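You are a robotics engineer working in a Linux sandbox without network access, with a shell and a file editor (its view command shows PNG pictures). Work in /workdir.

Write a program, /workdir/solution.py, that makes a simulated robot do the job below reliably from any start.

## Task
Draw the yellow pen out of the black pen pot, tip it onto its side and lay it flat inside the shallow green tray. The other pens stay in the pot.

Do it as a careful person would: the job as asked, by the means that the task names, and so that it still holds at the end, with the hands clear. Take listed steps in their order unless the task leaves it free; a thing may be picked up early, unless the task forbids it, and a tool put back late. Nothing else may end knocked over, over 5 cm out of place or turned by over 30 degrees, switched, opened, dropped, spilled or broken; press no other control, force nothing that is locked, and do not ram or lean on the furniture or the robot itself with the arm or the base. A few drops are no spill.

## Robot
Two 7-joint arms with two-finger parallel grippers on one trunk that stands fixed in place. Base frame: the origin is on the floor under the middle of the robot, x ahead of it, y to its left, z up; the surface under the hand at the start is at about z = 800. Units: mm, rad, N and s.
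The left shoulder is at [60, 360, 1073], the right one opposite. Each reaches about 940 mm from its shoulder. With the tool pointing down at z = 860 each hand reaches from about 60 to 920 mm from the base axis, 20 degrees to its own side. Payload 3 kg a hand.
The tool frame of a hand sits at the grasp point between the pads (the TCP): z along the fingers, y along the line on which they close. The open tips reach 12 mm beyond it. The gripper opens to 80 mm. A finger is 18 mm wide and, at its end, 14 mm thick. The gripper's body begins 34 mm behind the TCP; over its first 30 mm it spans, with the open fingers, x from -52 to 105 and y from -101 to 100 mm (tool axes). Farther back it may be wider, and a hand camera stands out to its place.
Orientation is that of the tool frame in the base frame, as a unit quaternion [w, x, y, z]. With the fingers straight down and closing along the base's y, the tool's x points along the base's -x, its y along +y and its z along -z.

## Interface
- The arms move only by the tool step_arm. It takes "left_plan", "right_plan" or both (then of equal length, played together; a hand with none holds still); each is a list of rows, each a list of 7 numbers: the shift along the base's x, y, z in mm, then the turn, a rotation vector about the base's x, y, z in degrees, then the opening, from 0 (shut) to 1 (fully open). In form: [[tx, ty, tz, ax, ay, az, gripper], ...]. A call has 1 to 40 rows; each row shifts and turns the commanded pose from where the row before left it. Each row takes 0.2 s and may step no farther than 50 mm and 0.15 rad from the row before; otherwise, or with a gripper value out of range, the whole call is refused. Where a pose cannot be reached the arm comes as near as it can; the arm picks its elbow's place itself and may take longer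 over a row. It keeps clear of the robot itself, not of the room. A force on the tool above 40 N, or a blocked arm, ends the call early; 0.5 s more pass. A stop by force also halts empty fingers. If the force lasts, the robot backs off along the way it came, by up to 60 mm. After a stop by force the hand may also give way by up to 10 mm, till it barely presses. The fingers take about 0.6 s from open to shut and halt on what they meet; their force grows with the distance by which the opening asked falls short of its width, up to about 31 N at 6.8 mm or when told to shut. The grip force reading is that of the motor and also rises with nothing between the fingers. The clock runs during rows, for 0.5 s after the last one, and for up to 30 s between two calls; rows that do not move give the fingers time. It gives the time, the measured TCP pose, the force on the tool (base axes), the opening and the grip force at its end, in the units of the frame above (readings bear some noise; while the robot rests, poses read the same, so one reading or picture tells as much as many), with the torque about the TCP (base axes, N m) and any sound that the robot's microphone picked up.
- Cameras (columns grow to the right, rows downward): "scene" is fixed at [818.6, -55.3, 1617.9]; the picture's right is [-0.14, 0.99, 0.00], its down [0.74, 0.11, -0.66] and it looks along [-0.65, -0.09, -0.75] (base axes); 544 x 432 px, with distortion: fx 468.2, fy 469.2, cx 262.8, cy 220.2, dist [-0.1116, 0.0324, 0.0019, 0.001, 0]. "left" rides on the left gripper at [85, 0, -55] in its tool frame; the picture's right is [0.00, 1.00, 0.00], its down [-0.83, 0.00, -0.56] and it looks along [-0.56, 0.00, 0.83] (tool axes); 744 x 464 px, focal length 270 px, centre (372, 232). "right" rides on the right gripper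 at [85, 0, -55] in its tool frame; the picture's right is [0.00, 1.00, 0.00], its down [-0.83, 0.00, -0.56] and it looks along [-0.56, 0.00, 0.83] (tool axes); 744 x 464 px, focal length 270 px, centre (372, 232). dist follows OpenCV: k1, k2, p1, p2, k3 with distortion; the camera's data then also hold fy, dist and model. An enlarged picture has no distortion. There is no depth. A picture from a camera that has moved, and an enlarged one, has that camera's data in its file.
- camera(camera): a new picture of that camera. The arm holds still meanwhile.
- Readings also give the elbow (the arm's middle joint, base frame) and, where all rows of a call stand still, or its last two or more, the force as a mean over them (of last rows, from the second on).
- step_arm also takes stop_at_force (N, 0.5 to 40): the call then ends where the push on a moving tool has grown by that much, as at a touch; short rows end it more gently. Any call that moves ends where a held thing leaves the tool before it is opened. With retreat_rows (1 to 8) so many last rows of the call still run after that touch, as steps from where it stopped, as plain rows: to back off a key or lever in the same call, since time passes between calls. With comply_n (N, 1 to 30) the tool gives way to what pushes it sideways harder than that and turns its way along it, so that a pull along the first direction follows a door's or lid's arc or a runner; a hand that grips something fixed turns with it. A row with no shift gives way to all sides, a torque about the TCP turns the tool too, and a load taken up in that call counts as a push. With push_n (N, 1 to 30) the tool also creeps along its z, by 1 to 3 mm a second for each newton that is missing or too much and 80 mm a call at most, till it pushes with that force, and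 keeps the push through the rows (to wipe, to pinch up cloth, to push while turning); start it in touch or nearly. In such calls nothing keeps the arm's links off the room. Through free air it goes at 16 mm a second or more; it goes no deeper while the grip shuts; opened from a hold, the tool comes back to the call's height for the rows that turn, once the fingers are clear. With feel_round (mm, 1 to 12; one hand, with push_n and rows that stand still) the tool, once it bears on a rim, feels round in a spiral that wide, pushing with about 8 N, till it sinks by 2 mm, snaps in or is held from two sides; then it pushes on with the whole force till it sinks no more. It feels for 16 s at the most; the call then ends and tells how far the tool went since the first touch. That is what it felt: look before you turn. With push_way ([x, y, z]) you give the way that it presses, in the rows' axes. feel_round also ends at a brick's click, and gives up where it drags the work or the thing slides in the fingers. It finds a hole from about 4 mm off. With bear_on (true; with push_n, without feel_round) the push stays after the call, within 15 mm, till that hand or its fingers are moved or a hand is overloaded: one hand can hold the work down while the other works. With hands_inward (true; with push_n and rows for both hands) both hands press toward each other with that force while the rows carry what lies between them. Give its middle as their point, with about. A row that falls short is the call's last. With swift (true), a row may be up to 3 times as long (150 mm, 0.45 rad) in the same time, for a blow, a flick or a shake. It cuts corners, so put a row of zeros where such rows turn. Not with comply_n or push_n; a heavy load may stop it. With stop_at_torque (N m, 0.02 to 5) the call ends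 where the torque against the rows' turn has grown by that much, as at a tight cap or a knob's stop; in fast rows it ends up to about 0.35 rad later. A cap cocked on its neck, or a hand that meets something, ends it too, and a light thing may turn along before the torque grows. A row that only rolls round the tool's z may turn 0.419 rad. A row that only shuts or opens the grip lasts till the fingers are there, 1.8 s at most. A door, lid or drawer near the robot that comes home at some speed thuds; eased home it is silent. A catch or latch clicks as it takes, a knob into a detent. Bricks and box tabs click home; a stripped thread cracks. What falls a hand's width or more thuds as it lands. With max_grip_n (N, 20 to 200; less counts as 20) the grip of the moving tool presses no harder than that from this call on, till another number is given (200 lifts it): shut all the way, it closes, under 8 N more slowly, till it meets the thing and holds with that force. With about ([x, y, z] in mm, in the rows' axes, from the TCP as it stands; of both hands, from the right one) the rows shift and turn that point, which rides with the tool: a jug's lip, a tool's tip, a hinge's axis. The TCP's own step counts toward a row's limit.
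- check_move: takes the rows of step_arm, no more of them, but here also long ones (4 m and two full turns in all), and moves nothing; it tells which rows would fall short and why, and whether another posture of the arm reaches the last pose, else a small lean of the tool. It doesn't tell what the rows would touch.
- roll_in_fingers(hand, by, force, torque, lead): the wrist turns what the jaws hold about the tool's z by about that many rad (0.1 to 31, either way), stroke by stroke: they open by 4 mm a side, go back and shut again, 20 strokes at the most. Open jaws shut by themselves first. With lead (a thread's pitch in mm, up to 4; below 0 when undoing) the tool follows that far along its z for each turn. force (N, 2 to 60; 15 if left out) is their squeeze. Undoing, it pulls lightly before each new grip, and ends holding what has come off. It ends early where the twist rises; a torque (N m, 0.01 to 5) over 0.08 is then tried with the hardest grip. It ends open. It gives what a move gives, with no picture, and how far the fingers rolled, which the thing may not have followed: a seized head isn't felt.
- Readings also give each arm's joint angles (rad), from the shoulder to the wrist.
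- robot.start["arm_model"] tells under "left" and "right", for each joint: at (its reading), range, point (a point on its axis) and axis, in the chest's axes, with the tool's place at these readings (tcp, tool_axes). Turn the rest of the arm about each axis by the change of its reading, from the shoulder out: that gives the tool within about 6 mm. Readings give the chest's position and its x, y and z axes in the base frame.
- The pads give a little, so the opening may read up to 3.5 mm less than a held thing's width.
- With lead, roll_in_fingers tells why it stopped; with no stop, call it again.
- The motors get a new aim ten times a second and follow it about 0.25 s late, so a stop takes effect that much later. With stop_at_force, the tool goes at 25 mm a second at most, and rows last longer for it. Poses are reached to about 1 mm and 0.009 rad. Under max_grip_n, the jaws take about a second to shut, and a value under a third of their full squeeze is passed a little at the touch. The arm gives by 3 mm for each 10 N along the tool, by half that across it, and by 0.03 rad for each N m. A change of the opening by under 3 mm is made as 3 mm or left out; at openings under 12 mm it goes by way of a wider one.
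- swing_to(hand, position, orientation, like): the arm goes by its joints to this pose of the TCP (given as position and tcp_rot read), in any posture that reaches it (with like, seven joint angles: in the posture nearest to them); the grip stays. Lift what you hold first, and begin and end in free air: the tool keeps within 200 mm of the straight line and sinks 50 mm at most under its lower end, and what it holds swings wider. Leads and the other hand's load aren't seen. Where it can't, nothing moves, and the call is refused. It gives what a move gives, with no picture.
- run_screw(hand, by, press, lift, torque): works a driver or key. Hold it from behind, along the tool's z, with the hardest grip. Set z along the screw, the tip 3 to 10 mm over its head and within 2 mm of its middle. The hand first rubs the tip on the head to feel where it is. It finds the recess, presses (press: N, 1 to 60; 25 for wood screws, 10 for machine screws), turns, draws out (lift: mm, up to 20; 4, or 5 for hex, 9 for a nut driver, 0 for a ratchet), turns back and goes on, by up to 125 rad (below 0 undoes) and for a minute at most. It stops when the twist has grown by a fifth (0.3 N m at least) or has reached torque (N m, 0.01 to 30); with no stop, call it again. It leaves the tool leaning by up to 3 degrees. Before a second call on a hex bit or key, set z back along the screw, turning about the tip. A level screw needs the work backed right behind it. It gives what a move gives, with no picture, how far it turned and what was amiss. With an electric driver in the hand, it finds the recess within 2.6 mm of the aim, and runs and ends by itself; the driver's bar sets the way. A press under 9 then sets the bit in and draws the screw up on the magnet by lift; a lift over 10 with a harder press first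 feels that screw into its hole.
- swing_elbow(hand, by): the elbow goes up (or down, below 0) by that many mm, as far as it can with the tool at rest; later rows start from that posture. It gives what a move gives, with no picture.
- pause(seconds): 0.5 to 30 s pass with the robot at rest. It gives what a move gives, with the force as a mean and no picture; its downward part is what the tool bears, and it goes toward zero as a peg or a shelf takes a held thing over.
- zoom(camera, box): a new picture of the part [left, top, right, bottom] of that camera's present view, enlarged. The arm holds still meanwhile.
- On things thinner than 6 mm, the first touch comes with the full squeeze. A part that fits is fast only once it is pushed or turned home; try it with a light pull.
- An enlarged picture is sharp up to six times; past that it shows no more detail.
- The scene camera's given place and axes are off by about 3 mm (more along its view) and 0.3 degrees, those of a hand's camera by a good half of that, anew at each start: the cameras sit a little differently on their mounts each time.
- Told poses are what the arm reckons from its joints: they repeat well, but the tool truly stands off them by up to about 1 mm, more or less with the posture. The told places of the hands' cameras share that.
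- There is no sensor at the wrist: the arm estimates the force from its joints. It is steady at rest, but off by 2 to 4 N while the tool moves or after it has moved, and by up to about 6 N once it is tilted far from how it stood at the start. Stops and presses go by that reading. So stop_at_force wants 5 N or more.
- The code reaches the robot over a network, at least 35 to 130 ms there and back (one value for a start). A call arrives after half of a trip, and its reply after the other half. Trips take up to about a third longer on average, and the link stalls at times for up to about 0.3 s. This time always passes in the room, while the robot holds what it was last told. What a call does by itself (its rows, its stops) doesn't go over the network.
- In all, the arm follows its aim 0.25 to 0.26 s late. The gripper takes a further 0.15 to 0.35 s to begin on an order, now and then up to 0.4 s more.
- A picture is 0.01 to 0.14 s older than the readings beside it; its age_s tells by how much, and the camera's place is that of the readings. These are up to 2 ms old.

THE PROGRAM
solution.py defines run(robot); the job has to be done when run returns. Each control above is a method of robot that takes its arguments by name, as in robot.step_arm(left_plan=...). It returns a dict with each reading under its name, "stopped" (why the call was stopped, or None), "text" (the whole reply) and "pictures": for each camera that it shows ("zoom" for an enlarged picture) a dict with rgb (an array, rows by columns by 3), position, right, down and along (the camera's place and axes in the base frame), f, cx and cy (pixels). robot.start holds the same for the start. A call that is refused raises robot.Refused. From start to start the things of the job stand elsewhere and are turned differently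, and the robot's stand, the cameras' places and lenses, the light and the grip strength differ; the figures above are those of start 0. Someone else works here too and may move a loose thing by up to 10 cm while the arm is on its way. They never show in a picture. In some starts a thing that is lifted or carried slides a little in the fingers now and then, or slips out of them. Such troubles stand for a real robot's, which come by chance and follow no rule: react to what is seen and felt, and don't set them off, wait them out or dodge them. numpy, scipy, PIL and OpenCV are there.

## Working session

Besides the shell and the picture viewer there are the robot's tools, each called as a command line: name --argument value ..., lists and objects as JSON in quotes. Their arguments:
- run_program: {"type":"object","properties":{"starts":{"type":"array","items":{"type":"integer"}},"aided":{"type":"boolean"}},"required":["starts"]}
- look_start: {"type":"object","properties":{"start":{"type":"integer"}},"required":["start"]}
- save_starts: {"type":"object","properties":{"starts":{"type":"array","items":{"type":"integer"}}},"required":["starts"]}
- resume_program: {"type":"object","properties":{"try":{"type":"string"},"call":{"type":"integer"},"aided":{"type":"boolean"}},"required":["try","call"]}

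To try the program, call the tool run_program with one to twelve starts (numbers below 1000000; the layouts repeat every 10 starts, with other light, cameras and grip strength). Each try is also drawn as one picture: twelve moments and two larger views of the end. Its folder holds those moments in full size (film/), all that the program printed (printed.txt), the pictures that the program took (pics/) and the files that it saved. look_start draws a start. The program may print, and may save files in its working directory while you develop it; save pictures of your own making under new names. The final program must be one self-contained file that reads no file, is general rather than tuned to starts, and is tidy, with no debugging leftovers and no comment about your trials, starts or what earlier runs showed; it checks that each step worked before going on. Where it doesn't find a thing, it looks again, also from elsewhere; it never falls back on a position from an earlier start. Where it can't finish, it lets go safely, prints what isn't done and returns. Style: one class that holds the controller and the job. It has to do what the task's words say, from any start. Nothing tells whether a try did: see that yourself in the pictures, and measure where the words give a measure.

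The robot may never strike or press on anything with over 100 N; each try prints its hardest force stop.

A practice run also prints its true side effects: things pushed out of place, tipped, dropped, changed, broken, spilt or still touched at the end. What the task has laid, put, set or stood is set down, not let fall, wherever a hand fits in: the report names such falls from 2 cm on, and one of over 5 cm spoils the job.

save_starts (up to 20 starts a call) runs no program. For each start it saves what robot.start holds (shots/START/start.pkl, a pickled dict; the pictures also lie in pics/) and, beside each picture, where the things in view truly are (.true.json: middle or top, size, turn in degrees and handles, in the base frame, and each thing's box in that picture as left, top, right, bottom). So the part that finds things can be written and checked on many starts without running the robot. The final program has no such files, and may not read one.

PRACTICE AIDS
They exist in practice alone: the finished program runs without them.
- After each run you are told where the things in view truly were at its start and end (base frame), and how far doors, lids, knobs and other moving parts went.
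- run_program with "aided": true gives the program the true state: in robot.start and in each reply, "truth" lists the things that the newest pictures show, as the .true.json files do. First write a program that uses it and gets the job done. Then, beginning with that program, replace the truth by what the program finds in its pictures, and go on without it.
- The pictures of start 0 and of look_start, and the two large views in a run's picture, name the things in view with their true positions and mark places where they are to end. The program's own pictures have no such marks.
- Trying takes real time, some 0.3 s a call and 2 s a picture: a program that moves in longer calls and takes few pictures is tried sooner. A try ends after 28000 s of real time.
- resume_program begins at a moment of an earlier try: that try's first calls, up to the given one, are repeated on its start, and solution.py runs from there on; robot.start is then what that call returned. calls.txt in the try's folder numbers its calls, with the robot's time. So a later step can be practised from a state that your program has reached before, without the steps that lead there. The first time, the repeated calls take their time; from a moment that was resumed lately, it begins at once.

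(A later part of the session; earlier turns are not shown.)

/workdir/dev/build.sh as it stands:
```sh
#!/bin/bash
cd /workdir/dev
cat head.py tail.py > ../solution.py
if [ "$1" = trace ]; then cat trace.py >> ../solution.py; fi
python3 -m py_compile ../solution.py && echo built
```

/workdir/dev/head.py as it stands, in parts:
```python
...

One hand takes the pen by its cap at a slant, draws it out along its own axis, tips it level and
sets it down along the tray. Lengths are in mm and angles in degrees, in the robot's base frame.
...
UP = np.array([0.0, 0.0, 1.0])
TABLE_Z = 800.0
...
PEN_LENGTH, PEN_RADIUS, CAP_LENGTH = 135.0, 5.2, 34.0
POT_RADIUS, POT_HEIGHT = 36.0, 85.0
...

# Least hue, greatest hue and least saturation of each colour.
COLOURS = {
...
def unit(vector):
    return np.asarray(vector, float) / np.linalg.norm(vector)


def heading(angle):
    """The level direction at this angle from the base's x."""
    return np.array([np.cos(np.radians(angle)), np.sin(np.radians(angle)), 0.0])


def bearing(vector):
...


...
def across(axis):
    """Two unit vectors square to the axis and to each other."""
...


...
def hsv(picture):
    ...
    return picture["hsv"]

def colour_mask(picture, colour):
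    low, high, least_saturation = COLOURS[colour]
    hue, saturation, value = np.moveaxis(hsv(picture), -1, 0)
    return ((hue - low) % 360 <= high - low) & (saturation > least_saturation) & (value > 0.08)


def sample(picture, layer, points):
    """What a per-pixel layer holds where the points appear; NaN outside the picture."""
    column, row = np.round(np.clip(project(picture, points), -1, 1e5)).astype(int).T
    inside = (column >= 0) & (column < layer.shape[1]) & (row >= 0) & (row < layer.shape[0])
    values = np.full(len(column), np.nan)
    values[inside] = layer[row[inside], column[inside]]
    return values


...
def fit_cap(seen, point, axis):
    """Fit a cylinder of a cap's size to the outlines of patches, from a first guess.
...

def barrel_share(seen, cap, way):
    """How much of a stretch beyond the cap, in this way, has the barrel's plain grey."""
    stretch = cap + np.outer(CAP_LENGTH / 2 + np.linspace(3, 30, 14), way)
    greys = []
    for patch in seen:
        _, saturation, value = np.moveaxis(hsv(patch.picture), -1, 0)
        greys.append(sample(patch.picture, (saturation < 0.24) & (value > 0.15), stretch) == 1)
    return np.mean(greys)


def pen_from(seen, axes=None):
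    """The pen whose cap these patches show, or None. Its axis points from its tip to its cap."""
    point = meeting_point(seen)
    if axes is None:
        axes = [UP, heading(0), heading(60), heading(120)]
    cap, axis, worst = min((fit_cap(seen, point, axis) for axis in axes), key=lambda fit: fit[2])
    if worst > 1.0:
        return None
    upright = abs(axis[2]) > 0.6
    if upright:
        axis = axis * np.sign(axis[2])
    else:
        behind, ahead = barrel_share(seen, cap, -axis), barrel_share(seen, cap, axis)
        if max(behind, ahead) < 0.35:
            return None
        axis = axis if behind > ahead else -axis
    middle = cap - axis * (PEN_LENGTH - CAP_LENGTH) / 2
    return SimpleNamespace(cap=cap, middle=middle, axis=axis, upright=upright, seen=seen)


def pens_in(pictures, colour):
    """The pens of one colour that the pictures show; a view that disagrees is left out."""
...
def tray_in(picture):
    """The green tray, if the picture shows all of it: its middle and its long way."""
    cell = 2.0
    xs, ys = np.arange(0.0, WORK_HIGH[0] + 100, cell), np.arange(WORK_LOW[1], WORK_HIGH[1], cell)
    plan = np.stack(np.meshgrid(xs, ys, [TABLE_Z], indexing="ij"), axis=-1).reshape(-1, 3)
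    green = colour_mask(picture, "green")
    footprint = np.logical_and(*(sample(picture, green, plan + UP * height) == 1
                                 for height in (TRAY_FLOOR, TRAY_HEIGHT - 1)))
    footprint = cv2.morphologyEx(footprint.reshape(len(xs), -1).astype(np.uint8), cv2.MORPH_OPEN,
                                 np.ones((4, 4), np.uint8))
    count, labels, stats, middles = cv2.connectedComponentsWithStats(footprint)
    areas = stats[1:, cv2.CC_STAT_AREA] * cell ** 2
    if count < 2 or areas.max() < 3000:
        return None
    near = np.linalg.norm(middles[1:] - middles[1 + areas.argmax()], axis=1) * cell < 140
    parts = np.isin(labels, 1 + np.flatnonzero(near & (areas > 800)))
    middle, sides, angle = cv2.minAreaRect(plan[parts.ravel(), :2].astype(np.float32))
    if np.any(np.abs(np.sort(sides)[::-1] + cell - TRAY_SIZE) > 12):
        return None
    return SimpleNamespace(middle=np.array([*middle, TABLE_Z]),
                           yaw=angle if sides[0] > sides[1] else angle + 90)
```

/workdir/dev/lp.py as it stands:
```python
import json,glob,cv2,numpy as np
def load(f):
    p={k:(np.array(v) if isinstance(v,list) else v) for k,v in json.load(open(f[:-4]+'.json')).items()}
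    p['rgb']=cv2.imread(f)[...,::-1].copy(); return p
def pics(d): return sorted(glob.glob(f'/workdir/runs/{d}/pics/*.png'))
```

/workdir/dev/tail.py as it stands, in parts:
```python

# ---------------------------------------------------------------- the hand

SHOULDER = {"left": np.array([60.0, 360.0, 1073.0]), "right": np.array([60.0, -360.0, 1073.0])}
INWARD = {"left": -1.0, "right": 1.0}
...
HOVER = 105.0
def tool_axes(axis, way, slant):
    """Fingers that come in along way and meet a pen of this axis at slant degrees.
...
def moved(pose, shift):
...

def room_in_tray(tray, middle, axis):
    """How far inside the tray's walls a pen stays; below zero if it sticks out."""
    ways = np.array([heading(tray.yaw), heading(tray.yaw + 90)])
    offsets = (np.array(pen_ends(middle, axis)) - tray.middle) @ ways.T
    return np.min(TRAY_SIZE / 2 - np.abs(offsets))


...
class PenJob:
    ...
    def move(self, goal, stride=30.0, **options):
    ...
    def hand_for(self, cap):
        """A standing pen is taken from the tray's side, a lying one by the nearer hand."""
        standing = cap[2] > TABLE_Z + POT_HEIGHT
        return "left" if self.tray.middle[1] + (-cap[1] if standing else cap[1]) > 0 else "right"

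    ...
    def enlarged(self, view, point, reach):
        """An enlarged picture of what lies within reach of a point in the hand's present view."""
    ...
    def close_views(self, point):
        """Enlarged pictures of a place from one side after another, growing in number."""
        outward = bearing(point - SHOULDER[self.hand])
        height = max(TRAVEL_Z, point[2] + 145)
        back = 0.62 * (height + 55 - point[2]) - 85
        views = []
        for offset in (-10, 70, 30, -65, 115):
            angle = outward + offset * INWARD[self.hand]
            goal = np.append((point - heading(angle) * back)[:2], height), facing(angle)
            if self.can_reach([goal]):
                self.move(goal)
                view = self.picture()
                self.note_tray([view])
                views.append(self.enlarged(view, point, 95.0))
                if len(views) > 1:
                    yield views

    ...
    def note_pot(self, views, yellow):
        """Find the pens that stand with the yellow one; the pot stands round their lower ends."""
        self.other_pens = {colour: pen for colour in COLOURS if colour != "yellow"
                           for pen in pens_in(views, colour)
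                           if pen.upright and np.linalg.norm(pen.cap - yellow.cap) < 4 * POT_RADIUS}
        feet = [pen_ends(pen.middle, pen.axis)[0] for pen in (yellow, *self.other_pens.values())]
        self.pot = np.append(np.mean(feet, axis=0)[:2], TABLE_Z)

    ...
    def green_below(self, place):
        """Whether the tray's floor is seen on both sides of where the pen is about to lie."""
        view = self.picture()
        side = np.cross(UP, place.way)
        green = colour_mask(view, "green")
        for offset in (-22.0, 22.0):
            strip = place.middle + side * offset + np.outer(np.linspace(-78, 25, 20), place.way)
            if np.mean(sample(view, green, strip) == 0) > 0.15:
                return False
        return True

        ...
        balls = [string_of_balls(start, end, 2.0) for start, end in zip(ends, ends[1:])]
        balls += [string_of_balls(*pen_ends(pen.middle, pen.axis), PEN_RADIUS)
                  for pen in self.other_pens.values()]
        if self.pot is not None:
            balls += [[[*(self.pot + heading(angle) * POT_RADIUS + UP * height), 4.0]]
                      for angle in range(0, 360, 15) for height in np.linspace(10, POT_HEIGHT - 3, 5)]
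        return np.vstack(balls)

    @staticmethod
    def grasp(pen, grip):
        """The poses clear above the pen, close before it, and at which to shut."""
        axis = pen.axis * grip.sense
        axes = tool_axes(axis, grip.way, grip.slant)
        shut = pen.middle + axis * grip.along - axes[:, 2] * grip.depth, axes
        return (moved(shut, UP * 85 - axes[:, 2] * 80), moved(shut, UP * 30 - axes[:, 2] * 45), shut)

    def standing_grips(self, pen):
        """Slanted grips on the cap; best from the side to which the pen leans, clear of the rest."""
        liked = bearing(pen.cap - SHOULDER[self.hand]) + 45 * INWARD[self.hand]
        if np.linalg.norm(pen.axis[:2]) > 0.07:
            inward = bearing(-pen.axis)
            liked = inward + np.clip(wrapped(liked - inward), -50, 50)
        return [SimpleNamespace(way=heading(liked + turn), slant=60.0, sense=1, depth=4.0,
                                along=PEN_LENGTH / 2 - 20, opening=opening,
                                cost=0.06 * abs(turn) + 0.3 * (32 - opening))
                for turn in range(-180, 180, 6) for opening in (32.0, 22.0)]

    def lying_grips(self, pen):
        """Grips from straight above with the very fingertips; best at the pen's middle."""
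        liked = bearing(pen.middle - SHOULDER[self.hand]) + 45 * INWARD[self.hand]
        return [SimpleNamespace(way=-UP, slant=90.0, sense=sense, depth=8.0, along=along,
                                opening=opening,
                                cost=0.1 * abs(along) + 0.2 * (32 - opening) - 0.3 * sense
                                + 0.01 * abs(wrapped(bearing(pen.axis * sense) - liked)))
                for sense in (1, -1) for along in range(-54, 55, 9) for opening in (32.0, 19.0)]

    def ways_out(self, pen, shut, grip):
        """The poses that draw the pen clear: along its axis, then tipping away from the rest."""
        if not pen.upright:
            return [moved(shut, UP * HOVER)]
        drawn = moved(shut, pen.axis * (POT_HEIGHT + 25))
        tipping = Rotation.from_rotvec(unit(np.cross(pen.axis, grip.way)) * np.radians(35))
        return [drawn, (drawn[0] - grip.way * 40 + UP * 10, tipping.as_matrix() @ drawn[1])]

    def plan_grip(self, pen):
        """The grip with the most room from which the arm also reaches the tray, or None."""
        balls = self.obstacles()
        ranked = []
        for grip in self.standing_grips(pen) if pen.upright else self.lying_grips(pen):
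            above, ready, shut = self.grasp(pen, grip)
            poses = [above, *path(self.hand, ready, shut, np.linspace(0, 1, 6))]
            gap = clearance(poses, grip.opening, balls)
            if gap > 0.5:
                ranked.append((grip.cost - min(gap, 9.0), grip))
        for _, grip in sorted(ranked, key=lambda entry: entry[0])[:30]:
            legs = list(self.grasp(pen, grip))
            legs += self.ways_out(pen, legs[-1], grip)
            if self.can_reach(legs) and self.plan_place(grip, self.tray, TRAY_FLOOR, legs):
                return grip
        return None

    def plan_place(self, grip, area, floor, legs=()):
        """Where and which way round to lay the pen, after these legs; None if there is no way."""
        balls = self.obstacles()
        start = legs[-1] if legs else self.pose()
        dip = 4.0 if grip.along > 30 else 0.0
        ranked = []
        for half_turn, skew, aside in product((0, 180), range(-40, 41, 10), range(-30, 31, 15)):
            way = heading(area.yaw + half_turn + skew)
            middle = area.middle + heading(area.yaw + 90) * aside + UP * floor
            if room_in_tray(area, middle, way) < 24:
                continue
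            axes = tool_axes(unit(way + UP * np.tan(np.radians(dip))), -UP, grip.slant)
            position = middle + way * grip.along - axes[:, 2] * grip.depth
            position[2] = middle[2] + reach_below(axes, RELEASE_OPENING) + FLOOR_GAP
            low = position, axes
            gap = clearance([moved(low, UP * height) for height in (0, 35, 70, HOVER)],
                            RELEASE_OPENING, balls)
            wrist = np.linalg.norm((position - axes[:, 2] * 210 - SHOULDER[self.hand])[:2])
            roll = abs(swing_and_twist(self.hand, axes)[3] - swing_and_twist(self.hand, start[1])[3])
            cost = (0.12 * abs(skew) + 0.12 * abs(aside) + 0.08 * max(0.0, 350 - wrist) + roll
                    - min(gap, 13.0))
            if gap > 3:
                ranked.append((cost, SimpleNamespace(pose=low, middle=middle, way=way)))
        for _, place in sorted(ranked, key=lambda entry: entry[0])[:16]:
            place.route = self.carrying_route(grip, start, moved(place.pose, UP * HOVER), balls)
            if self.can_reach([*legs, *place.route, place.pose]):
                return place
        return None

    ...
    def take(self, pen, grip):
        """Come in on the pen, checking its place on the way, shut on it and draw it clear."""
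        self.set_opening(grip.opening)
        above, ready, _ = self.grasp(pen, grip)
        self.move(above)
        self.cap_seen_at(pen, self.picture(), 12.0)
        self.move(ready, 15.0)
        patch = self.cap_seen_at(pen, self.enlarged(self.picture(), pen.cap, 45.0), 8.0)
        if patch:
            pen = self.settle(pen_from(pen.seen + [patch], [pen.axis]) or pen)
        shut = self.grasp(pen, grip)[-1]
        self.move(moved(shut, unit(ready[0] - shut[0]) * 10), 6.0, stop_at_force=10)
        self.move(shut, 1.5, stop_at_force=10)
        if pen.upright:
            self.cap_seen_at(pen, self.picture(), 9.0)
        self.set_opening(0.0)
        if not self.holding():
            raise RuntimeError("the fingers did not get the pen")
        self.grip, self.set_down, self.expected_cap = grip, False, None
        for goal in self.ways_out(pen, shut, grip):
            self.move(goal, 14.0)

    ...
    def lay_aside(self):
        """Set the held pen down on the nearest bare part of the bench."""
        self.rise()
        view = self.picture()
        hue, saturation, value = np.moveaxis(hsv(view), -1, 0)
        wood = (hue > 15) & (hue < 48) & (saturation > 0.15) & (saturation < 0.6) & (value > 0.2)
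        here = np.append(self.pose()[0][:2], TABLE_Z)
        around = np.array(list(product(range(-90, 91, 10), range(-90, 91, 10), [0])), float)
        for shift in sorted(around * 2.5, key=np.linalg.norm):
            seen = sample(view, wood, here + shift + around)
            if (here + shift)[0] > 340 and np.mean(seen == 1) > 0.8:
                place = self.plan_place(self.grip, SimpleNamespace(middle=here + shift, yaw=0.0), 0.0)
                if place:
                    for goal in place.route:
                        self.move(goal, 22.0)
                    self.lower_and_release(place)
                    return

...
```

View /workdir/pics/m.png

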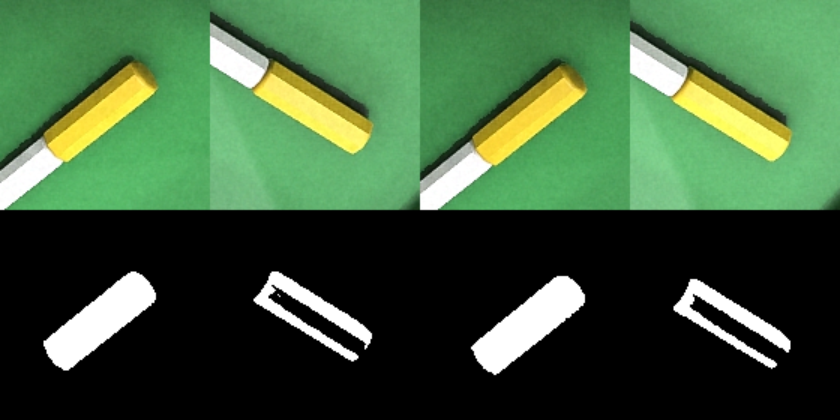

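```bash
cd /workdir/dev; cat > ed.py <<'E'
class F:
    def __init__(s,n): s.n='/workdir/dev/'+n; s.t=open(s.n).read()
    def rep(s,a,b):
        assert s.t.count(a)==1,(s.t.count(a),a); s.t=s.t.replace(a,b); open(s.n,'w').write(s.t)
    def between(s,a,b,new):
        assert s.t.count(a)==1,(s.t.count(a),a)
        i=s.t.index(a); j=s.t.index(b,i+1); s.t=s.t[:i]+new+s.t[j:]; open(s.n,'w').write(s.t)
E
python3 - <<'E'
from ed import F
h=F('head.py')
h.between('# Least hue','\n\n# ------','''# Bands of least hue, greatest hue and least saturation; glare makes a colour paler.
COLOURS = {
    "yellow": [(33, 70, 0.58), (43, 70, 0.50), (49, 70, 0.40)],
    "orange": [(12, 31, 0.62)],
    "red": [(-18, 11, 0.52)],
    "green": [(88, 165, 0.30)],
    "blue": [(195, 260, 0.50)],
    "tray": [(88, 165, 0.17)],
    "wood": [(15, 52, 0.18)],
}
OTHER_PENS = ("orange", "red", "green", "blue")
''')
h.between('def colour_mask','\n\ndef sample','''def colour_mask(picture, colour):
    hue, saturation, value = np.moveaxis(hsv(picture), -1, 0)
    bands = [((hue - low) % 360 <= high - low) & (saturation > least)
             for low, high, least in COLOURS[colour]]
    return np.any(bands, axis=0) & (value > 0.08)
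''')
h.rep('colour_mask(picture, "green")','colour_mask(picture, "tray")')
h.between('def barrel_share','\n\ndef pen_from','''def follow_barrel(seen, cap, axis):
    """The axis, near the given one, along which a grey barrel stands out most, and how clearly."""
    tries = axis + np.array(list(product(np.linspace(-0.24, 0.24, 41), repeat=2))) @ across(axis)
    tries /= np.linalg.norm(tries, axis=1, keepdims=True)
    stretch = np.linspace(CAP_LENGTH / 2 + 5, PEN_LENGTH - CAP_LENGTH / 2 - 4, 14)
    scores = np.zeros(len(tries))
    for patch in seen:
        picture = patch.picture
        anchor = picture["position"] + patch.line * (patch.line @ (cap - picture["position"]))
        line = anchor - tries[:, None] * stretch[:, None]
        side = unit(np.cross(axis, patch.line))
        for sign in (1, -1):
            (inner, outer), (lit, beside) = (
                [sample(picture, hsv(picture)[..., channel], line + side * sign * offset)
                 for offset in (2.5, 7.5)] for channel in (1, 2))
            contrast = np.clip(outer - inner + 0.3 * (lit - beside), 0, 0.2) * (inner < 0.25)
            scores += np.nan_to_num(contrast).reshape(len(tries), -1).mean(axis=1) / (2 * len(seen))
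    return unit(tries[scores >= 0.97 * scores.max()].mean(axis=0)), scores.max()
''')
h.between('        behind, ahead = barrel_share','    middle = cap - axis','''        axis, clearness = max((follow_barrel(seen, cap, way) for way in (axis, -axis)),
                              key=lambda found: found[1])
        if clearness < 0.04:
            return None
''')
t=F('tail.py')
t.rep('green = colour_mask(view, "green")','green = colour_mask(view, "tray")')
t.rep('for colour in COLOURS if colour != "yellow"','for colour in OTHER_PENS')
t.rep('''        hue, saturation, value = np.moveaxis(hsv(view), -1, 0)
        wood = (hue > 15) & (hue < 48) & (saturation > 0.15) & (saturation < 0.6) & (value > 0.2)
''','''        wood = colour_mask(view, "wood")
''')
t.rep('self.enlarged(view, point, 95.0)','self.enlarged(view, point, 95.0 if stands(point) else 125.0)')
t.rep('''        standing = cap[2] > TABLE_Z + POT_HEIGHT
        return "left" if self.tray.middle[1] + (-cap[1] if standing else cap[1]) > 0 else "right"''','''        return "left" if self.tray.middle[1] + (-cap[1] if stands(cap) else cap[1]) > 0 else "right"''')
t.rep('''def room_in_tray(''','''def stands(cap):
    return cap[2] > TABLE_Z + POT_HEIGHT


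def room_in_tray(''')
t.between('''        """The poses clear above the pen''','''    def standing_grips''','''        """The poses clear above the pen, close before it, and at which to shut.

        A standing pen is gripped a little off centre, so that shutting tips it away from the rim.
        """
        axis = pen.axis * grip.sense
        foot = pen.middle - axis * PEN_LENGTH / 2
        if pen.upright:
            closing = tool_axes(axis, grip.way, grip.slant)[:, 1]
            leaning = heading(bearing(axis)) * min(0.0015 * grip.opening, np.linalg.norm(axis[:2]))
            axis = unit(axis - closing * (closing @ leaning))
        axes = tool_axes(axis, grip.way, grip.slant)
        shut = foot + axis * (PEN_LENGTH / 2 + grip.along) - axes[:, 2] * grip.depth, axes
        return moved(shut, UP * 85 - axes[:, 2] * 80), moved(shut, UP * 30 - axes[:, 2] * 45), shut

''')
t.between('''    def ways_out''','''    def plan_grip''','''    @staticmethod
    def ways_out(pen, shut, grip):
        """The poses that draw the pen clear, each with its stride.

        A standing pen goes up more steeply than it leans, so that it doesn't rub on the rim and rock
        the pot; once out, its tip swings away from the other pens.
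        """
        if not pen.upright:
            return [(moved(shut, UP * HOVER), 14.0)]
        outward = heading(bearing(pen.axis))
        slope = pen.axis @ outward / pen.axis[2]
        way = UP + outward * max(0.0, slope - 0.19)
        eased = moved(shut, way * 10 - outward * min(1.5, 10 * slope))
        drawn = moved(eased, way * (POT_HEIGHT + 18))
        tipping = Rotation.from_rotvec(unit(np.cross(pen.axis, grip.way)) * np.radians(35))
        tipped = drawn[0] - grip.way * 40 + UP * 10, tipping.as_matrix() @ drawn[1]
        return [(eased, 3.0), (drawn, 12.0), (tipped, 14.0)]

''')
t.rep('legs += self.ways_out(pen, legs[-1], grip)','legs += [pose for pose, _ in self.ways_out(pen, legs[-1], grip)]')
t.rep('''        for goal in self.ways_out(pen, shut, grip):
            self.move(goal, 14.0)''','''        for goal, stride in self.ways_out(pen, shut, grip):
            self.move(goal, stride)''')
t.rep('''0.08 * max(0.0, 350 - wrist) + roll
''','''0.04 * max(0.0, 420 - wrist) + 0.5 * roll
''')
E
sed -i 's/takes the pen by its cap at a slant, draws it out along its own axis, tips it level and/takes the pen by its cap at a slant, draws it out clear of the rim, tips it level and/' head.py
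./build.sh trace; python3 - <<'E'
import lp,head as V,numpy as np,time
for ks in (('048','052'),('083','087')):
    P=[lp.load(f'/workdir/runs/006_start21/pics/{k}_zoom.png') for k in ks]; t=time.time()
    for p in V.pens_in(P,'yellow'): print(p.middle.round(1),p.axis.round(3),V.fit_cap(p.seen,p.cap,p.axis)[1:],V.follow_barrel(p.seen,p.cap,p.axis)[1],V.follow_barrel(p.seen,p.cap,-p.axis)[1],time.time()-t)
E
python3 tv.py | cut -c1-150 | head -4
```

```text
built
[350.1 -52.2 801.8] [-0.997  0.042  0.064] (array([-0.99287978,  0.10820112, -0.04982231]), np.float64(0.36414947618979565)) 0.20000000000000004 0.013116755875359688 0.26190876960754395
[349.1 -49.6 802.4] [-0.997  0.037  0.061] (array([-0.9932712 ,  0.1029287 , -0.05308498]), np.float64(0.3824298019676803)) 0.20000000000000004 0.011870142578014305 0.24225068092346191
0 spots 3:[-2 -1  1] 2:[ 11 -14  34] 2:[   9 -286 -117] 2:[  66 -275 -117] 2:[  64 -251 -116] | 3 [-0.8  1.7  0.7] ax [ 9.2 -0.9] w 0.33 | oth 1110 | 
1 spots 2:[-2  0 -1] | 3 [-1.7  0.8 -0.4] ax [ 9.3 -1. ] w 0.35 | oth 1110 | tray (0 1 0) (0 11 1) - (0 2 0) (0 2 0) 0.7s
2 spots 3:[ 1 -2  4] 2:[ 29 -14  41] 2:[  11 -283 -124] 2:[  40 -274  -77] | 3 [-0.9  1.6 -2.2] ax [ 9.1 -0.6] w 0.36 | oth 1110 | tray (0 0 0) - (6 3
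3 spots 3:[ 4 -1  3] 2:[  8 -28  25] | 3 [ 1.3  0.3 -0.9] ax [ 9.2 -0.6] w 0.32 | oth 1110 | tray (2 0 0) - (10 3 0) (1 0 0) (1 0 0) 0.8s
```

run_program --starts '[21,15,32,43]'

```text
start 21: the program ran to its end; ended at 67 s after 53 calls; force stops 0; side effects: none; picture: runs/007_start21/film.png
truly, at the start (base frame, mm): gel pen middle [425.0, 120.0, 871.0], turned 0.0 degrees; key tray middle [346.0, -58.0, 812.0], turned 176.0 degrees; water jug middle [626.0, 240.0, 865.0], turned -180.0 degrees; heat press switch middle [750.0, -95.0, 825.0], turned to -0.0 degrees (shut 0.0, open 50.0); gel pen middle [400.0, 146.0, 871.0], turned 90.0 degrees; paint dish middle [710.0, -130.0, 807.0], turned 90.0 degrees; uv curing lamp timer dial middle [900.0, -300.0, 959.0], turned to 0.0 degrees (shut 0.0, open 150.0); transfer coaster middle [600.0, -70.0, 815.0], turned 90.0 degrees; transfer coaster middle [600.0, -70.0, 809.0], turned 90.0 degrees; wooden plaque middle [690.0, -260.0, 809.0], turned 90.0 degrees; gel pen middle [400.0, 95.0, 871.0], turned -90.0 degrees; gel pen middle [375.0, 120.0, 871.0], turned 180.0 degrees; resin mould middle [570.0, -190.0, 807.0], turned 90.0 degrees; transfer coaster middle [600.0, -70.0, 803.0], turned 90.0 degrees; heat press platen middle [953.0, -30.0, 987.0], turned to 70.0 degrees (shut 0.0, open 70.0); uv curing lamp start button middle [834.0, -360.0, 912.0], slid to -0.0 (shut 0.0, open 2.0)
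truly, at the end (base frame, mm): gel pen middle [350.0, -51.0, 809.0], turned -96.0 degrees; key tray middle [346.0, -58.0, 812.0], turned 176.0 degrees; gel pen middle [400.0, 95.0, 871.0], turned -90.0 degrees; gel pen middle [375.0, 120.0, 871.0], turned 180.0 degrees; gel pen middle [400.0, 146.0, 871.0], turned 90.0 degrees; pen pot middle [400.0, 120.0, 843.0], turned 90.0 degrees; ring middle [590.0, 75.0, 808.0], turned 90.0 degrees; jewellery dish middle [590.0, 100.0, 809.0], turned 90.0 degrees; medal middle [590.0, 125.0, 806.0], turned 90.0 degrees; water jug middle [626.0, 240.0, 865.0], turned -180.0 degrees; transfer coaster middle [600.0, -70.0, 815.0], turned 90.0 degrees; transfer coaster middle [600.0, -70.0, 809.0], turned 90.0 degrees; transfer coaster middle [600.0, -70.0, 803.0], turned 90.0 degrees; foam dauber middle [700.0, 20.0, 842.0], turned 90.0 degrees; sponge middle [570.0, 380.0, 815.0]; resin mould middle [570.0, -190.0, 807.0], turned 90.0 degrees
truly, parts that move: heat press switch turns from 0 (shut) to 50 (open) degrees: -0 at the start, -0 to -0 on the way, -0 at the end; uv curing lamp timer dial turns from 0 (shut) to 150 (open) degrees: 0 at the start, 0 to 0 on the way, 0 at the end; heat press platen turns from 0 (shut) to 70 (open) degrees: 70 at the start, 70 to 70 on the way, 70 at the end; uv curing lamp start button slides from 0 (shut) to 2 (open) mm: -0 at the start, -0 to -0 on the way, -0 at the end; glue gun switch turns from 0 (shut) to 50 (open) degrees: 0 at the start, 0 to 0 on the way, 0 at the end
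The yellow pen lies flat in the green tray.

start 15: the program ran to its end; ended at 71 s after 54 calls; force stops 0; side effects: none; picture: runs/007_start15/film.png
truly, at the start (base frame, mm): gel pen middle [375.0, 120.0, 871.0], turned 0.0 degrees; key tray middle [341.0, -294.0, 812.0], turned 146.0 degrees; water jug middle [576.0, 240.0, 865.0], turned -180.0 degrees; foam dauber middle [650.0, 20.0, 842.0], turned 90.0 degrees; medal middle [540.0, 125.0, 806.0], turned 90.0 degrees; jewellery dish middle [540.0, 100.0, 809.0], turned 90.0 degrees; ring middle [540.0, 75.0, 808.0], turned 90.0 degrees; ultrasonic cleaner power button middle [770.0, 187.0, 824.0], slid to -0.0 (shut 0.0, open 2.0); ultrasonic cleaner lid middle [865.0, 220.0, 908.0], turned to -0.0 degrees (shut 0.0, open 95.0); uv curing lamp start button middle [784.0, -360.0, 912.0], slid to -0.0 (shut 0.0, open 2.0); transfer coaster middle [550.0, -70.0, 815.0], turned 90.0 degrees; gel pen middle [350.0, 146.0, 871.0], turned 90.0 degrees; gel pen middle [350.0, 95.0, 871.0], turned -90.0 degrees; transfer coaster middle [550.0, -70.0, 809.0], turned 90.0 degrees; transfer coaster middle [550.0, -70.0, 803.0], turned 90.0 degrees; ultrasonic cleaner middle [865.0, 220.0, 852.0], turned -90.0 degrees
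truly, at the end (base frame, mm): gel pen middle [346.0, -290.0, 809.0], turned -127.0 degrees; key tray middle [340.0, -293.0, 812.0], turned 146.0 degrees; gel pen middle [350.0, 95.0, 871.0], turned -90.0 degrees; gel pen middle [350.0, 146.0, 871.0], turned 90.0 degrees; gel pen middle [325.0, 120.0, 871.0], turned -180.0 degrees; pen pot middle [350.0, 120.0, 843.0], turned 90.0 degrees; ring middle [540.0, 75.0, 808.0], turned 90.0 degrees; jewellery dish middle [540.0, 100.0, 809.0], turned 90.0 degrees; medal middle [540.0, 125.0, 806.0], turned 90.0 degrees; water jug middle [576.0, 240.0, 865.0], turned -180.0 degrees; transfer coaster middle [550.0, -70.0, 815.0], turned 90.0 degrees; transfer coaster middle [550.0, -70.0, 809.0], turned 90.0 degrees; transfer coaster middle [550.0, -70.0, 803.0], turned 90.0 degrees; foam dauber middle [650.0, 20.0, 842.0], turned 90.0 degrees; glue gun switch middle [546.0, 760.0, 930.0], turned to 0.0 degrees (shut 0.0, open 50.0); sponge middle [520.0, 380.0, 815.0]
truly, parts that move: ultrasonic cleaner power button slides from 0 (shut) to 2 (open) mm: -0 at the start, -0 to -0 on the way, -0 at the end; ultrasonic cleaner lid turns from 0 (shut) to 95 (open) degrees: -0 at the start, -0 to -0 on the way, -0 at the end; uv curing lamp start button slides from 0 (shut) to 2 (open) mm: -0 at the start, -0 to -0 on the way, -0 at the end; glue gun switch turns from 0 (shut) to 50 (open) degrees: 0 at the start, 0 to 0 on the way, 0 at the end; heat press switch turns from 0 (shut) to 50 (open) degrees: -0 at the start, -0 to -0 on the way, -0 at the end
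The yellow pen lies flat in the green tray.

start 32: the program ran to its end; ended at 70 s after 53 calls; force stops 0; side effects: none; picture: runs/007_start32/film.png
truly, at the start (base frame, mm): gel pen middle [425.0, 120.0, 871.0], turned 0.0 degrees; key tray middle [402.0, -73.0, 812.0], turned -3.0 degrees; water jug middle [626.0, 240.0, 865.0], turned -180.0 degrees; sponge middle [570.0, 380.0, 815.0]; resin mould middle [570.0, -190.0, 807.0], turned 90.0 degrees; transfer coaster middle [600.0, -70.0, 815.0], turned 90.0 degrees; paint dish middle [710.0, -130.0, 807.0], turned 90.0 degrees; transfer coaster middle [600.0, -70.0, 809.0], turned 90.0 degrees; heat press switch middle [750.0, -95.0, 825.0], turned to -0.0 degrees (shut 0.0, open 50.0); wooden plaque middle [690.0, -260.0, 809.0], turned 90.0 degrees; resin mould middle [570.0, -255.0, 807.0], turned 90.0 degrees; transfer coaster middle [600.0, -70.0, 803.0], turned 90.0 degrees; gel pen middle [400.0, 145.0, 871.0], turned 90.0 degrees; uv curing lamp timer dial middle [900.0, -300.0, 959.0], turned to 0.0 degrees (shut 0.0, open 150.0); foam dauber middle [700.0, 20.0, 842.0], turned 90.0 degrees; resin mould middle [570.0, -320.0, 807.0], turned 90.0 degrees
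truly, at the end (base frame, mm): gel pen middle [403.0, -74.0, 809.0], turned -94.0 degrees; key tray middle [402.0, -73.0, 812.0], turned -3.0 degrees; gel pen middle [400.0, 95.0, 871.0], turned -90.0 degrees; gel pen middle [375.0, 120.0, 871.0], turned 180.0 degrees; gel pen middle [400.0, 145.0, 871.0], turned 90.0 degrees; pen pot middle [400.0, 120.0, 843.0], turned 90.0 degrees; ring middle [590.0, 75.0, 808.0], turned 90.0 degrees; jewellery dish middle [590.0, 100.0, 809.0], turned 90.0 degrees; medal middle [590.0, 125.0, 806.0], turned 90.0 degrees; water jug middle [626.0, 240.0, 865.0], turned -180.0 degrees; transfer coaster middle [600.0, -70.0, 815.0], turned 90.0 degrees; transfer coaster middle [600.0, -70.0, 809.0], turned 90.0 degrees; transfer coaster middle [600.0, -70.0, 803.0], turned 90.0 degrees; foam dauber middle [700.0, 20.0, 842.0], turned 90.0 degrees; resin mould middle [570.0, -190.0, 807.0], turned 90.0 degrees; sponge middle [570.0, 380.0, 815.0]
truly, parts that move: heat press switch turns from 0 (shut) to 50 (open) degrees: -0 at the start, -0 to -0 on the way, -0 at the end; uv curing lamp timer dial turns from 0 (shut) to 150 (open) degrees: 0 at the start, 0 to 0 on the way, 0 at the end; glue gun switch turns from 0 (shut) to 50 (open) degrees: 0 at the start, 0 to 0 on the way, 0 at the end
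The yellow pen lies flat in the green tray.

start 43: the program ran to its end; ended at 71 s after 55 calls; force stops 0; side effects: none; picture: runs/007_start43/film.png
truly, at the start (base frame, mm): gel pen middle [475.0, 120.0, 871.0], turned 0.0 degrees; key tray middle [404.0, -412.0, 812.0], turned 174.0 degrees; gel pen middle [450.0, 95.0, 871.0], turned -90.0 degrees; transfer coaster middle [650.0, -70.0, 815.0], turned 90.0 degrees; transfer coaster middle [650.0, -70.0, 809.0], turned 90.0 degrees; ring middle [640.0, 75.0, 808.0], turned 90.0 degrees; wooden bead middle [422.0, -588.0, 813.0], turned 90.0 degrees; foam dauber middle [750.0, 20.0, 842.0], turned 90.0 degrees; transfer coaster middle [650.0, -70.0, 803.0], turned 90.0 degrees; letter cube middle [362.0, -586.0, 812.0], turned 106.0 degrees; jewellery dish middle [640.0, 100.0, 809.0], turned 90.0 degrees; gel pen middle [450.0, 146.0, 871.0], turned 90.0 degrees; coat button middle [479.0, -588.0, 806.0], turned 11.0 degrees; gel pen middle [425.0, 120.0, 871.0], turned 180.0 degrees; medal middle [640.0, 125.0, 806.0], turned 90.0 degrees; resin mould middle [620.0, -320.0, 807.0], turned 90.0 degrees
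truly, at the end (base frame, mm): gel pen middle [404.0, -417.0, 809.0], turned -96.0 degrees; key tray middle [404.0, -412.0, 812.0], turned 174.0 degrees; gel pen middle [450.0, 95.0, 871.0], turned -90.0 degrees; gel pen middle [425.0, 120.0, 871.0], turned 180.0 degrees; gel pen middle [450.0, 146.0, 871.0], turned 90.0 degrees; pen pot middle [450.0, 120.0, 843.0], turned 90.0 degrees; ring middle [640.0, 75.0, 808.0], turned 90.0 degrees; jewellery dish middle [640.0, 100.0, 809.0], turned 90.0 degrees; medal middle [640.0, 125.0, 806.0], turned 90.0 degrees; water jug middle [676.0, 240.0, 865.0], turned -180.0 degrees; transfer coaster middle [650.0, -70.0, 815.0], turned 90.0 degrees; transfer coaster middle [650.0, -70.0, 809.0], turned 90.0 degrees; transfer coaster middle [650.0, -70.0, 803.0], turned 90.0 degrees; foam dauber middle [750.0, 20.0, 842.0], turned 90.0 degrees; resin mould middle [620.0, -190.0, 807.0], turned 90.0 degrees; sponge middle [620.0, 380.0, 815.0]
truly, parts that move: heat press switch turns from 0 (shut) to 50 (open) degrees: -0 at the start, -0 to -0 on the way, -0 at the end
The yellow pen lies flat in the green tray.
```

```bash
cd /workdir/dev && wc -l head.py tail.py trace.py && cat head.py
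```

```text
  285 head.py
  618 tail.py
   45 trace.py
  948 total
"""Draw the yellow pen out of the pen pot and lay it flat in the green tray.

One hand takes the pen by its cap at a slant, draws it out clear of the rim, tips it level and
sets it down along the tray. Lengths are in mm and angles in degrees, in the robot's base frame.
A pose is a pair of the TCP's position and the matrix whose columns are the tool's axes.
"""
from itertools import combinations, product
from types import SimpleNamespace

import cv2
import numpy as np
from scipy.optimize import least_squares
from scipy.spatial.transform import Rotation

UP = np.array([0.0, 0.0, 1.0])
TABLE_Z = 800.0
WORK_LOW = np.array([120.0, -750.0, TABLE_Z - 12])
WORK_HIGH = np.array([740.0, 750.0, TABLE_Z + 170])

PEN_LENGTH, PEN_RADIUS, CAP_LENGTH = 135.0, 5.2, 34.0
POT_RADIUS, POT_HEIGHT = 36.0, 85.0
TRAY_SIZE = np.array([200.0, 140.0])
TRAY_HEIGHT, TRAY_FLOOR = 25.0, 4.0

# Bands of least hue, greatest hue and least saturation; glare makes a colour paler.
COLOURS = {
    "yellow": [(33, 70, 0.58), (43, 70, 0.50), (49, 70, 0.40)],
    "orange": [(12, 31, 0.62)],
    "red": [(-18, 11, 0.52)],
    "green": [(88, 165, 0.30)],
    "blue": [(195, 260, 0.50)],
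    "tray": [(88, 165, 0.17)],
    "wood": [(15, 52, 0.18)],
}
OTHER_PENS = ("orange", "red", "green", "blue")


# ---------------------------------------------------------------- geometry

def unit(vector):
    return np.asarray(vector, float) / np.linalg.norm(vector)


def heading(angle):
    """The level direction at this angle from the base's x."""
    return np.array([np.cos(np.radians(angle)), np.sin(np.radians(angle)), 0.0])


def bearing(vector):
    return np.degrees(np.arctan2(vector[1], vector[0]))


def wrapped(angle, middle=0.0):
    """The same angle, within half a turn of middle."""
    return (angle - middle + 180.0) % 360.0 - 180.0 + middle


def across(axis):
    """Two unit vectors square to the axis and to each other."""
    first = unit(np.cross(axis, np.eye(3)[np.argmin(np.abs(axis))]))
    return first, np.cross(axis, first)


# ---------------------------------------------------------------- pictures

def lens(picture):
    matrix = np.array([[picture["f"], 0.0, picture["cx"]],
                       [0.0, picture.get("fy", picture["f"]), picture["cy"]],
                       [0.0, 0.0, 1.0]])
    return matrix, np.asarray(picture.get("dist", np.zeros(5)), float)


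def camera_axes(picture):
    return np.array([picture["right"], picture["down"], picture["along"]], float)


def project(picture, points):
    """The pixels at which points appear; those behind or far beside the camera land outside."""
    local = (np.reshape(points, (-1, 3)) - picture["position"]) @ camera_axes(picture).T
    x, y = (local[:, :2] / np.maximum(local[:, 2:], 1e-3)).T
    matrix, (k1, k2, p1, p2, k3) = lens(picture)
    square = np.minimum(x * x + y * y, 1.5)
    radial = 1 + square * (k1 + square * (k2 + square * k3))
    bent_x = x * radial + 2 * p1 * x * y + p2 * (square + 2 * x * x)
    bent_y = y * radial + p1 * (square + 2 * y * y) + 2 * p2 * x * y
    return np.column_stack([bent_x, bent_y]) * np.diag(matrix)[:2] + matrix[:2, 2]


def sight_line(picture, pixel):
    flat = cv2.undistortPoints(np.array([[pixel]], float), *lens(picture))[0, 0]
    return unit(np.append(flat, 1.0) @ camera_axes(picture))


def pixel_size(picture, point):
    """How many mm a pixel spans at this point."""
    return float((point - picture["position"]) @ picture["along"]) / picture["f"]


def hsv(picture):
    if "hsv" not in picture:
        smooth = cv2.GaussianBlur(picture["rgb"].astype(np.float32) / 255, (0, 0), 0.7)
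        picture["hsv"] = cv2.cvtColor(smooth, cv2.COLOR_RGB2HSV)
    return picture["hsv"]


def colour_mask(picture, colour):
    hue, saturation, value = np.moveaxis(hsv(picture), -1, 0)
    bands = [((hue - low) % 360 <= high - low) & (saturation > least)
             for low, high, least in COLOURS[colour]]
    return np.any(bands, axis=0) & (value > 0.08)


def sample(picture, layer, points):
    """What a per-pixel layer holds where the points appear; NaN outside the picture."""
    column, row = np.round(np.clip(project(picture, points), -1, 1e5)).astype(int).T
    inside = (column >= 0) & (column < layer.shape[1]) & (row >= 0) & (row < layer.shape[0])
    values = np.full(len(column), np.nan)
    values[inside] = layer[row[inside], column[inside]]
    return values


def patches(picture, colour):
    """The patches of one colour that lie wholly inside a picture."""
    mask = colour_mask(picture, colour).astype(np.uint8)
    if picture["f"] > 500:
        mask = cv2.morphologyEx(mask, cv2.MORPH_OPEN, np.ones((3, 3), np.uint8))
    found = []
    for contour in cv2.findContours(mask, cv2.RETR_EXTERNAL, cv2.CHAIN_APPROX_SIMPLE)[0]:
        hull = cv2.convexHull(contour)[:, 0].astype(np.float32)
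        if cv2.contourArea(hull) < 5 or hull.min() < 1 or np.any(
                hull.max(axis=0) > np.array(mask.shape[::-1]) - 2):
            continue
        middle, sides, _ = cv2.minAreaRect(hull)
        found.append(SimpleNamespace(picture=picture, hull=hull, sides=np.sort(sides) + 1,
                                     line=sight_line(picture, middle)))
    return found


def miss(patch, point):
    """How far the patch's sight line passes from a point."""
    return np.linalg.norm(np.cross(point - patch.picture["position"], patch.line))


def cap_sized(patch, point):
    short, long = patch.sides * pixel_size(patch.picture, point)
    return 3.5 < short < 19 and 7 < long < 1.5 * CAP_LENGTH


def meeting_point(seen):
    """The point nearest to the sight lines of these patches."""
    squares = [np.eye(3) - np.outer(patch.line, patch.line) for patch in seen]
    pulls = [square @ patch.picture["position"] for square, patch in zip(squares, seen)]
    return np.linalg.lstsq(sum(squares), sum(pulls), rcond=None)[0]


def cap_spots(pictures, colour):
    """Places where cap-sized patches of a colour meet from two or more views, surest first."""
    views = [patches(picture, colour) for picture in pictures]
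    spots = []
    for first, second in combinations(views, 2):
        for pair in product(first, second):
            if abs(pair[0].line @ pair[1].line) > 0.98:
                continue
            point = meeting_point(pair)
            if np.any(point < WORK_LOW) or np.any(point > WORK_HIGH):
                continue
            near = [[patch for patch in view if miss(patch, point) < 9 and cap_sized(patch, point)]
                    for view in views]
            seen = [min(view, key=lambda patch: miss(patch, point)) for view in near if view]
            if all(any(patch is other for other in seen) for patch in pair):
                gap = np.mean([miss(patch, point) for patch in seen])
                spots.append(SimpleNamespace(point=point, seen=seen, gap=gap))
    distinct = []
    for spot in sorted(spots, key=lambda spot: (-len(spot.seen), spot.gap)):
        if all(np.linalg.norm(spot.point - other.point) > 14 for other in distinct):
            distinct.append(spot)
    return distinct


def fit_cap(seen, point, axis):
    """Fit a cylinder of a cap's size to the outlines of patches, from a first guess.

    Each view may be shifted a little, as a camera sits slightly off its told place.
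    Gives the cap's middle, its axis and the worst view's misfit.
    """
    angles = np.linspace(0, 2 * np.pi, 24, endpoint=False)
    ways = np.column_stack([np.cos(angles), np.sin(angles)])
    sideways = np.array(across(axis))
    scales = [pixel_size(patch.picture, point) for patch in seen]
    slacks = [1.0 + 0.003 * np.linalg.norm(point - patch.picture["position"]) for patch in seen]
    extents = [(patch.hull @ ways.T).max(axis=0) + 0.5 for patch in seen]

    def misfits(guess):
        along = unit(axis + guess[3:5] @ sideways)
        ring = guess[:3] + PEN_RADIUS * ways @ np.array(across(along))
        body = np.vstack([ring + along * CAP_LENGTH / 2, ring - along * CAP_LENGTH / 2])
        shifts = guess[5:].reshape(-1, 2)
        return [((project(patch.picture, body) @ ways.T).max(axis=0) - extent) * scale + ways @ shift
                for patch, extent, scale, shift in zip(seen, extents, scales, shifts)]

    def residuals(guess):
        return np.concatenate([*misfits(guess), guess[5:] / np.repeat(slacks, 2)])

    start = np.concatenate([point, np.zeros(2 + 2 * len(seen))])
    best = least_squares(residuals, start, x_scale="jac", max_nfev=40).x
    shifts = np.linalg.norm(best[5:].reshape(-1, 2), axis=1)
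    worst = max(max(np.sqrt(np.mean(part ** 2)), 0.3 * shift / slack)
                for part, shift, slack in zip(misfits(best), shifts, slacks))
    return best[:3], unit(axis + best[3:5] @ sideways), worst


def follow_barrel(seen, cap, axis):
    """The axis, near the given one, along which a grey barrel stands out most, and how clearly."""
    tries = axis + np.array(list(product(np.linspace(-0.24, 0.24, 41), repeat=2))) @ across(axis)
    tries /= np.linalg.norm(tries, axis=1, keepdims=True)
    stretch = np.linspace(CAP_LENGTH / 2 + 5, PEN_LENGTH - CAP_LENGTH / 2 - 4, 14)
    scores = np.zeros(len(tries))
    for patch in seen:
        picture = patch.picture
        anchor = picture["position"] + patch.line * (patch.line @ (cap - picture["position"]))
        line = anchor - tries[:, None] * stretch[:, None]
        side = unit(np.cross(axis, patch.line))
        for sign in (1, -1):
            (inner, outer), (lit, beside) = (
                [sample(picture, hsv(picture)[..., channel], line + side * sign * offset)
                 for offset in (2.5, 7.5)] for channel in (1, 2))
            contrast = np.clip(outer - inner + 0.3 * (lit - beside), 0, 0.2) * (inner < 0.25)
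            scores += np.nan_to_num(contrast).reshape(len(tries), -1).mean(axis=1) / (2 * len(seen))
    return unit(tries[scores >= 0.97 * scores.max()].mean(axis=0)), scores.max()


def pen_from(seen, axes=None):
    """The pen whose cap these patches show, or None. Its axis points from its tip to its cap."""
    point = meeting_point(seen)
    if axes is None:
        axes = [UP, heading(0), heading(60), heading(120)]
    cap, axis, worst = min((fit_cap(seen, point, axis) for axis in axes), key=lambda fit: fit[2])
    if worst > 1.0:
        return None
    upright = abs(axis[2]) > 0.6
    if upright:
        axis = axis * np.sign(axis[2])
    else:
        axis, clearness = max((follow_barrel(seen, cap, way) for way in (axis, -axis)),
                              key=lambda found: found[1])
        if clearness < 0.04:
            return None
    middle = cap - axis * (PEN_LENGTH - CAP_LENGTH) / 2
    return SimpleNamespace(cap=cap, middle=middle, axis=axis, upright=upright, seen=seen)


def pens_in(pictures, colour):
    """The pens of one colour that the pictures show; a view that disagrees is left out."""
    pens = []
    for spot in cap_spots(pictures, colour):
        choices = [spot.seen]
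        if len(spot.seen) > 2:
            choices += [list(pair) for pair in combinations(spot.seen[::-1], 2)]
        pen = next(filter(None, map(pen_from, choices)), None)
        if pen:
            pens.append(pen)
    return pens


def tray_in(picture):
    """The green tray, if the picture shows all of it: its middle and its long way."""
    cell = 2.0
    xs, ys = np.arange(0.0, WORK_HIGH[0] + 100, cell), np.arange(WORK_LOW[1], WORK_HIGH[1], cell)
    plan = np.stack(np.meshgrid(xs, ys, [TABLE_Z], indexing="ij"), axis=-1).reshape(-1, 3)
    green = colour_mask(picture, "tray")
    footprint = np.logical_and(*(sample(picture, green, plan + UP * height) == 1
                                 for height in (TRAY_FLOOR, TRAY_HEIGHT - 1)))
    footprint = cv2.morphologyEx(footprint.reshape(len(xs), -1).astype(np.uint8), cv2.MORPH_OPEN,
                                 np.ones((4, 4), np.uint8))
    count, labels, stats, middles = cv2.connectedComponentsWithStats(footprint)
    areas = stats[1:, cv2.CC_STAT_AREA] * cell ** 2
    if count < 2 or areas.max() < 3000:
        return None
    near = np.linalg.norm(middles[1:] - middles[1 + areas.argmax()], axis=1) * cell < 140
    parts = np.isin(labels, 1 + np.flatnonzero(near & (areas > 800)))
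    middle, sides, angle = cv2.minAreaRect(plan[parts.ravel(), :2].astype(np.float32))
    if np.any(np.abs(np.sort(sides)[::-1] + cell - TRAY_SIZE) > 12):
        return None
    return SimpleNamespace(middle=np.array([*middle, TABLE_Z]),
                           yaw=angle if sides[0] > sides[1] else angle + 90)
```

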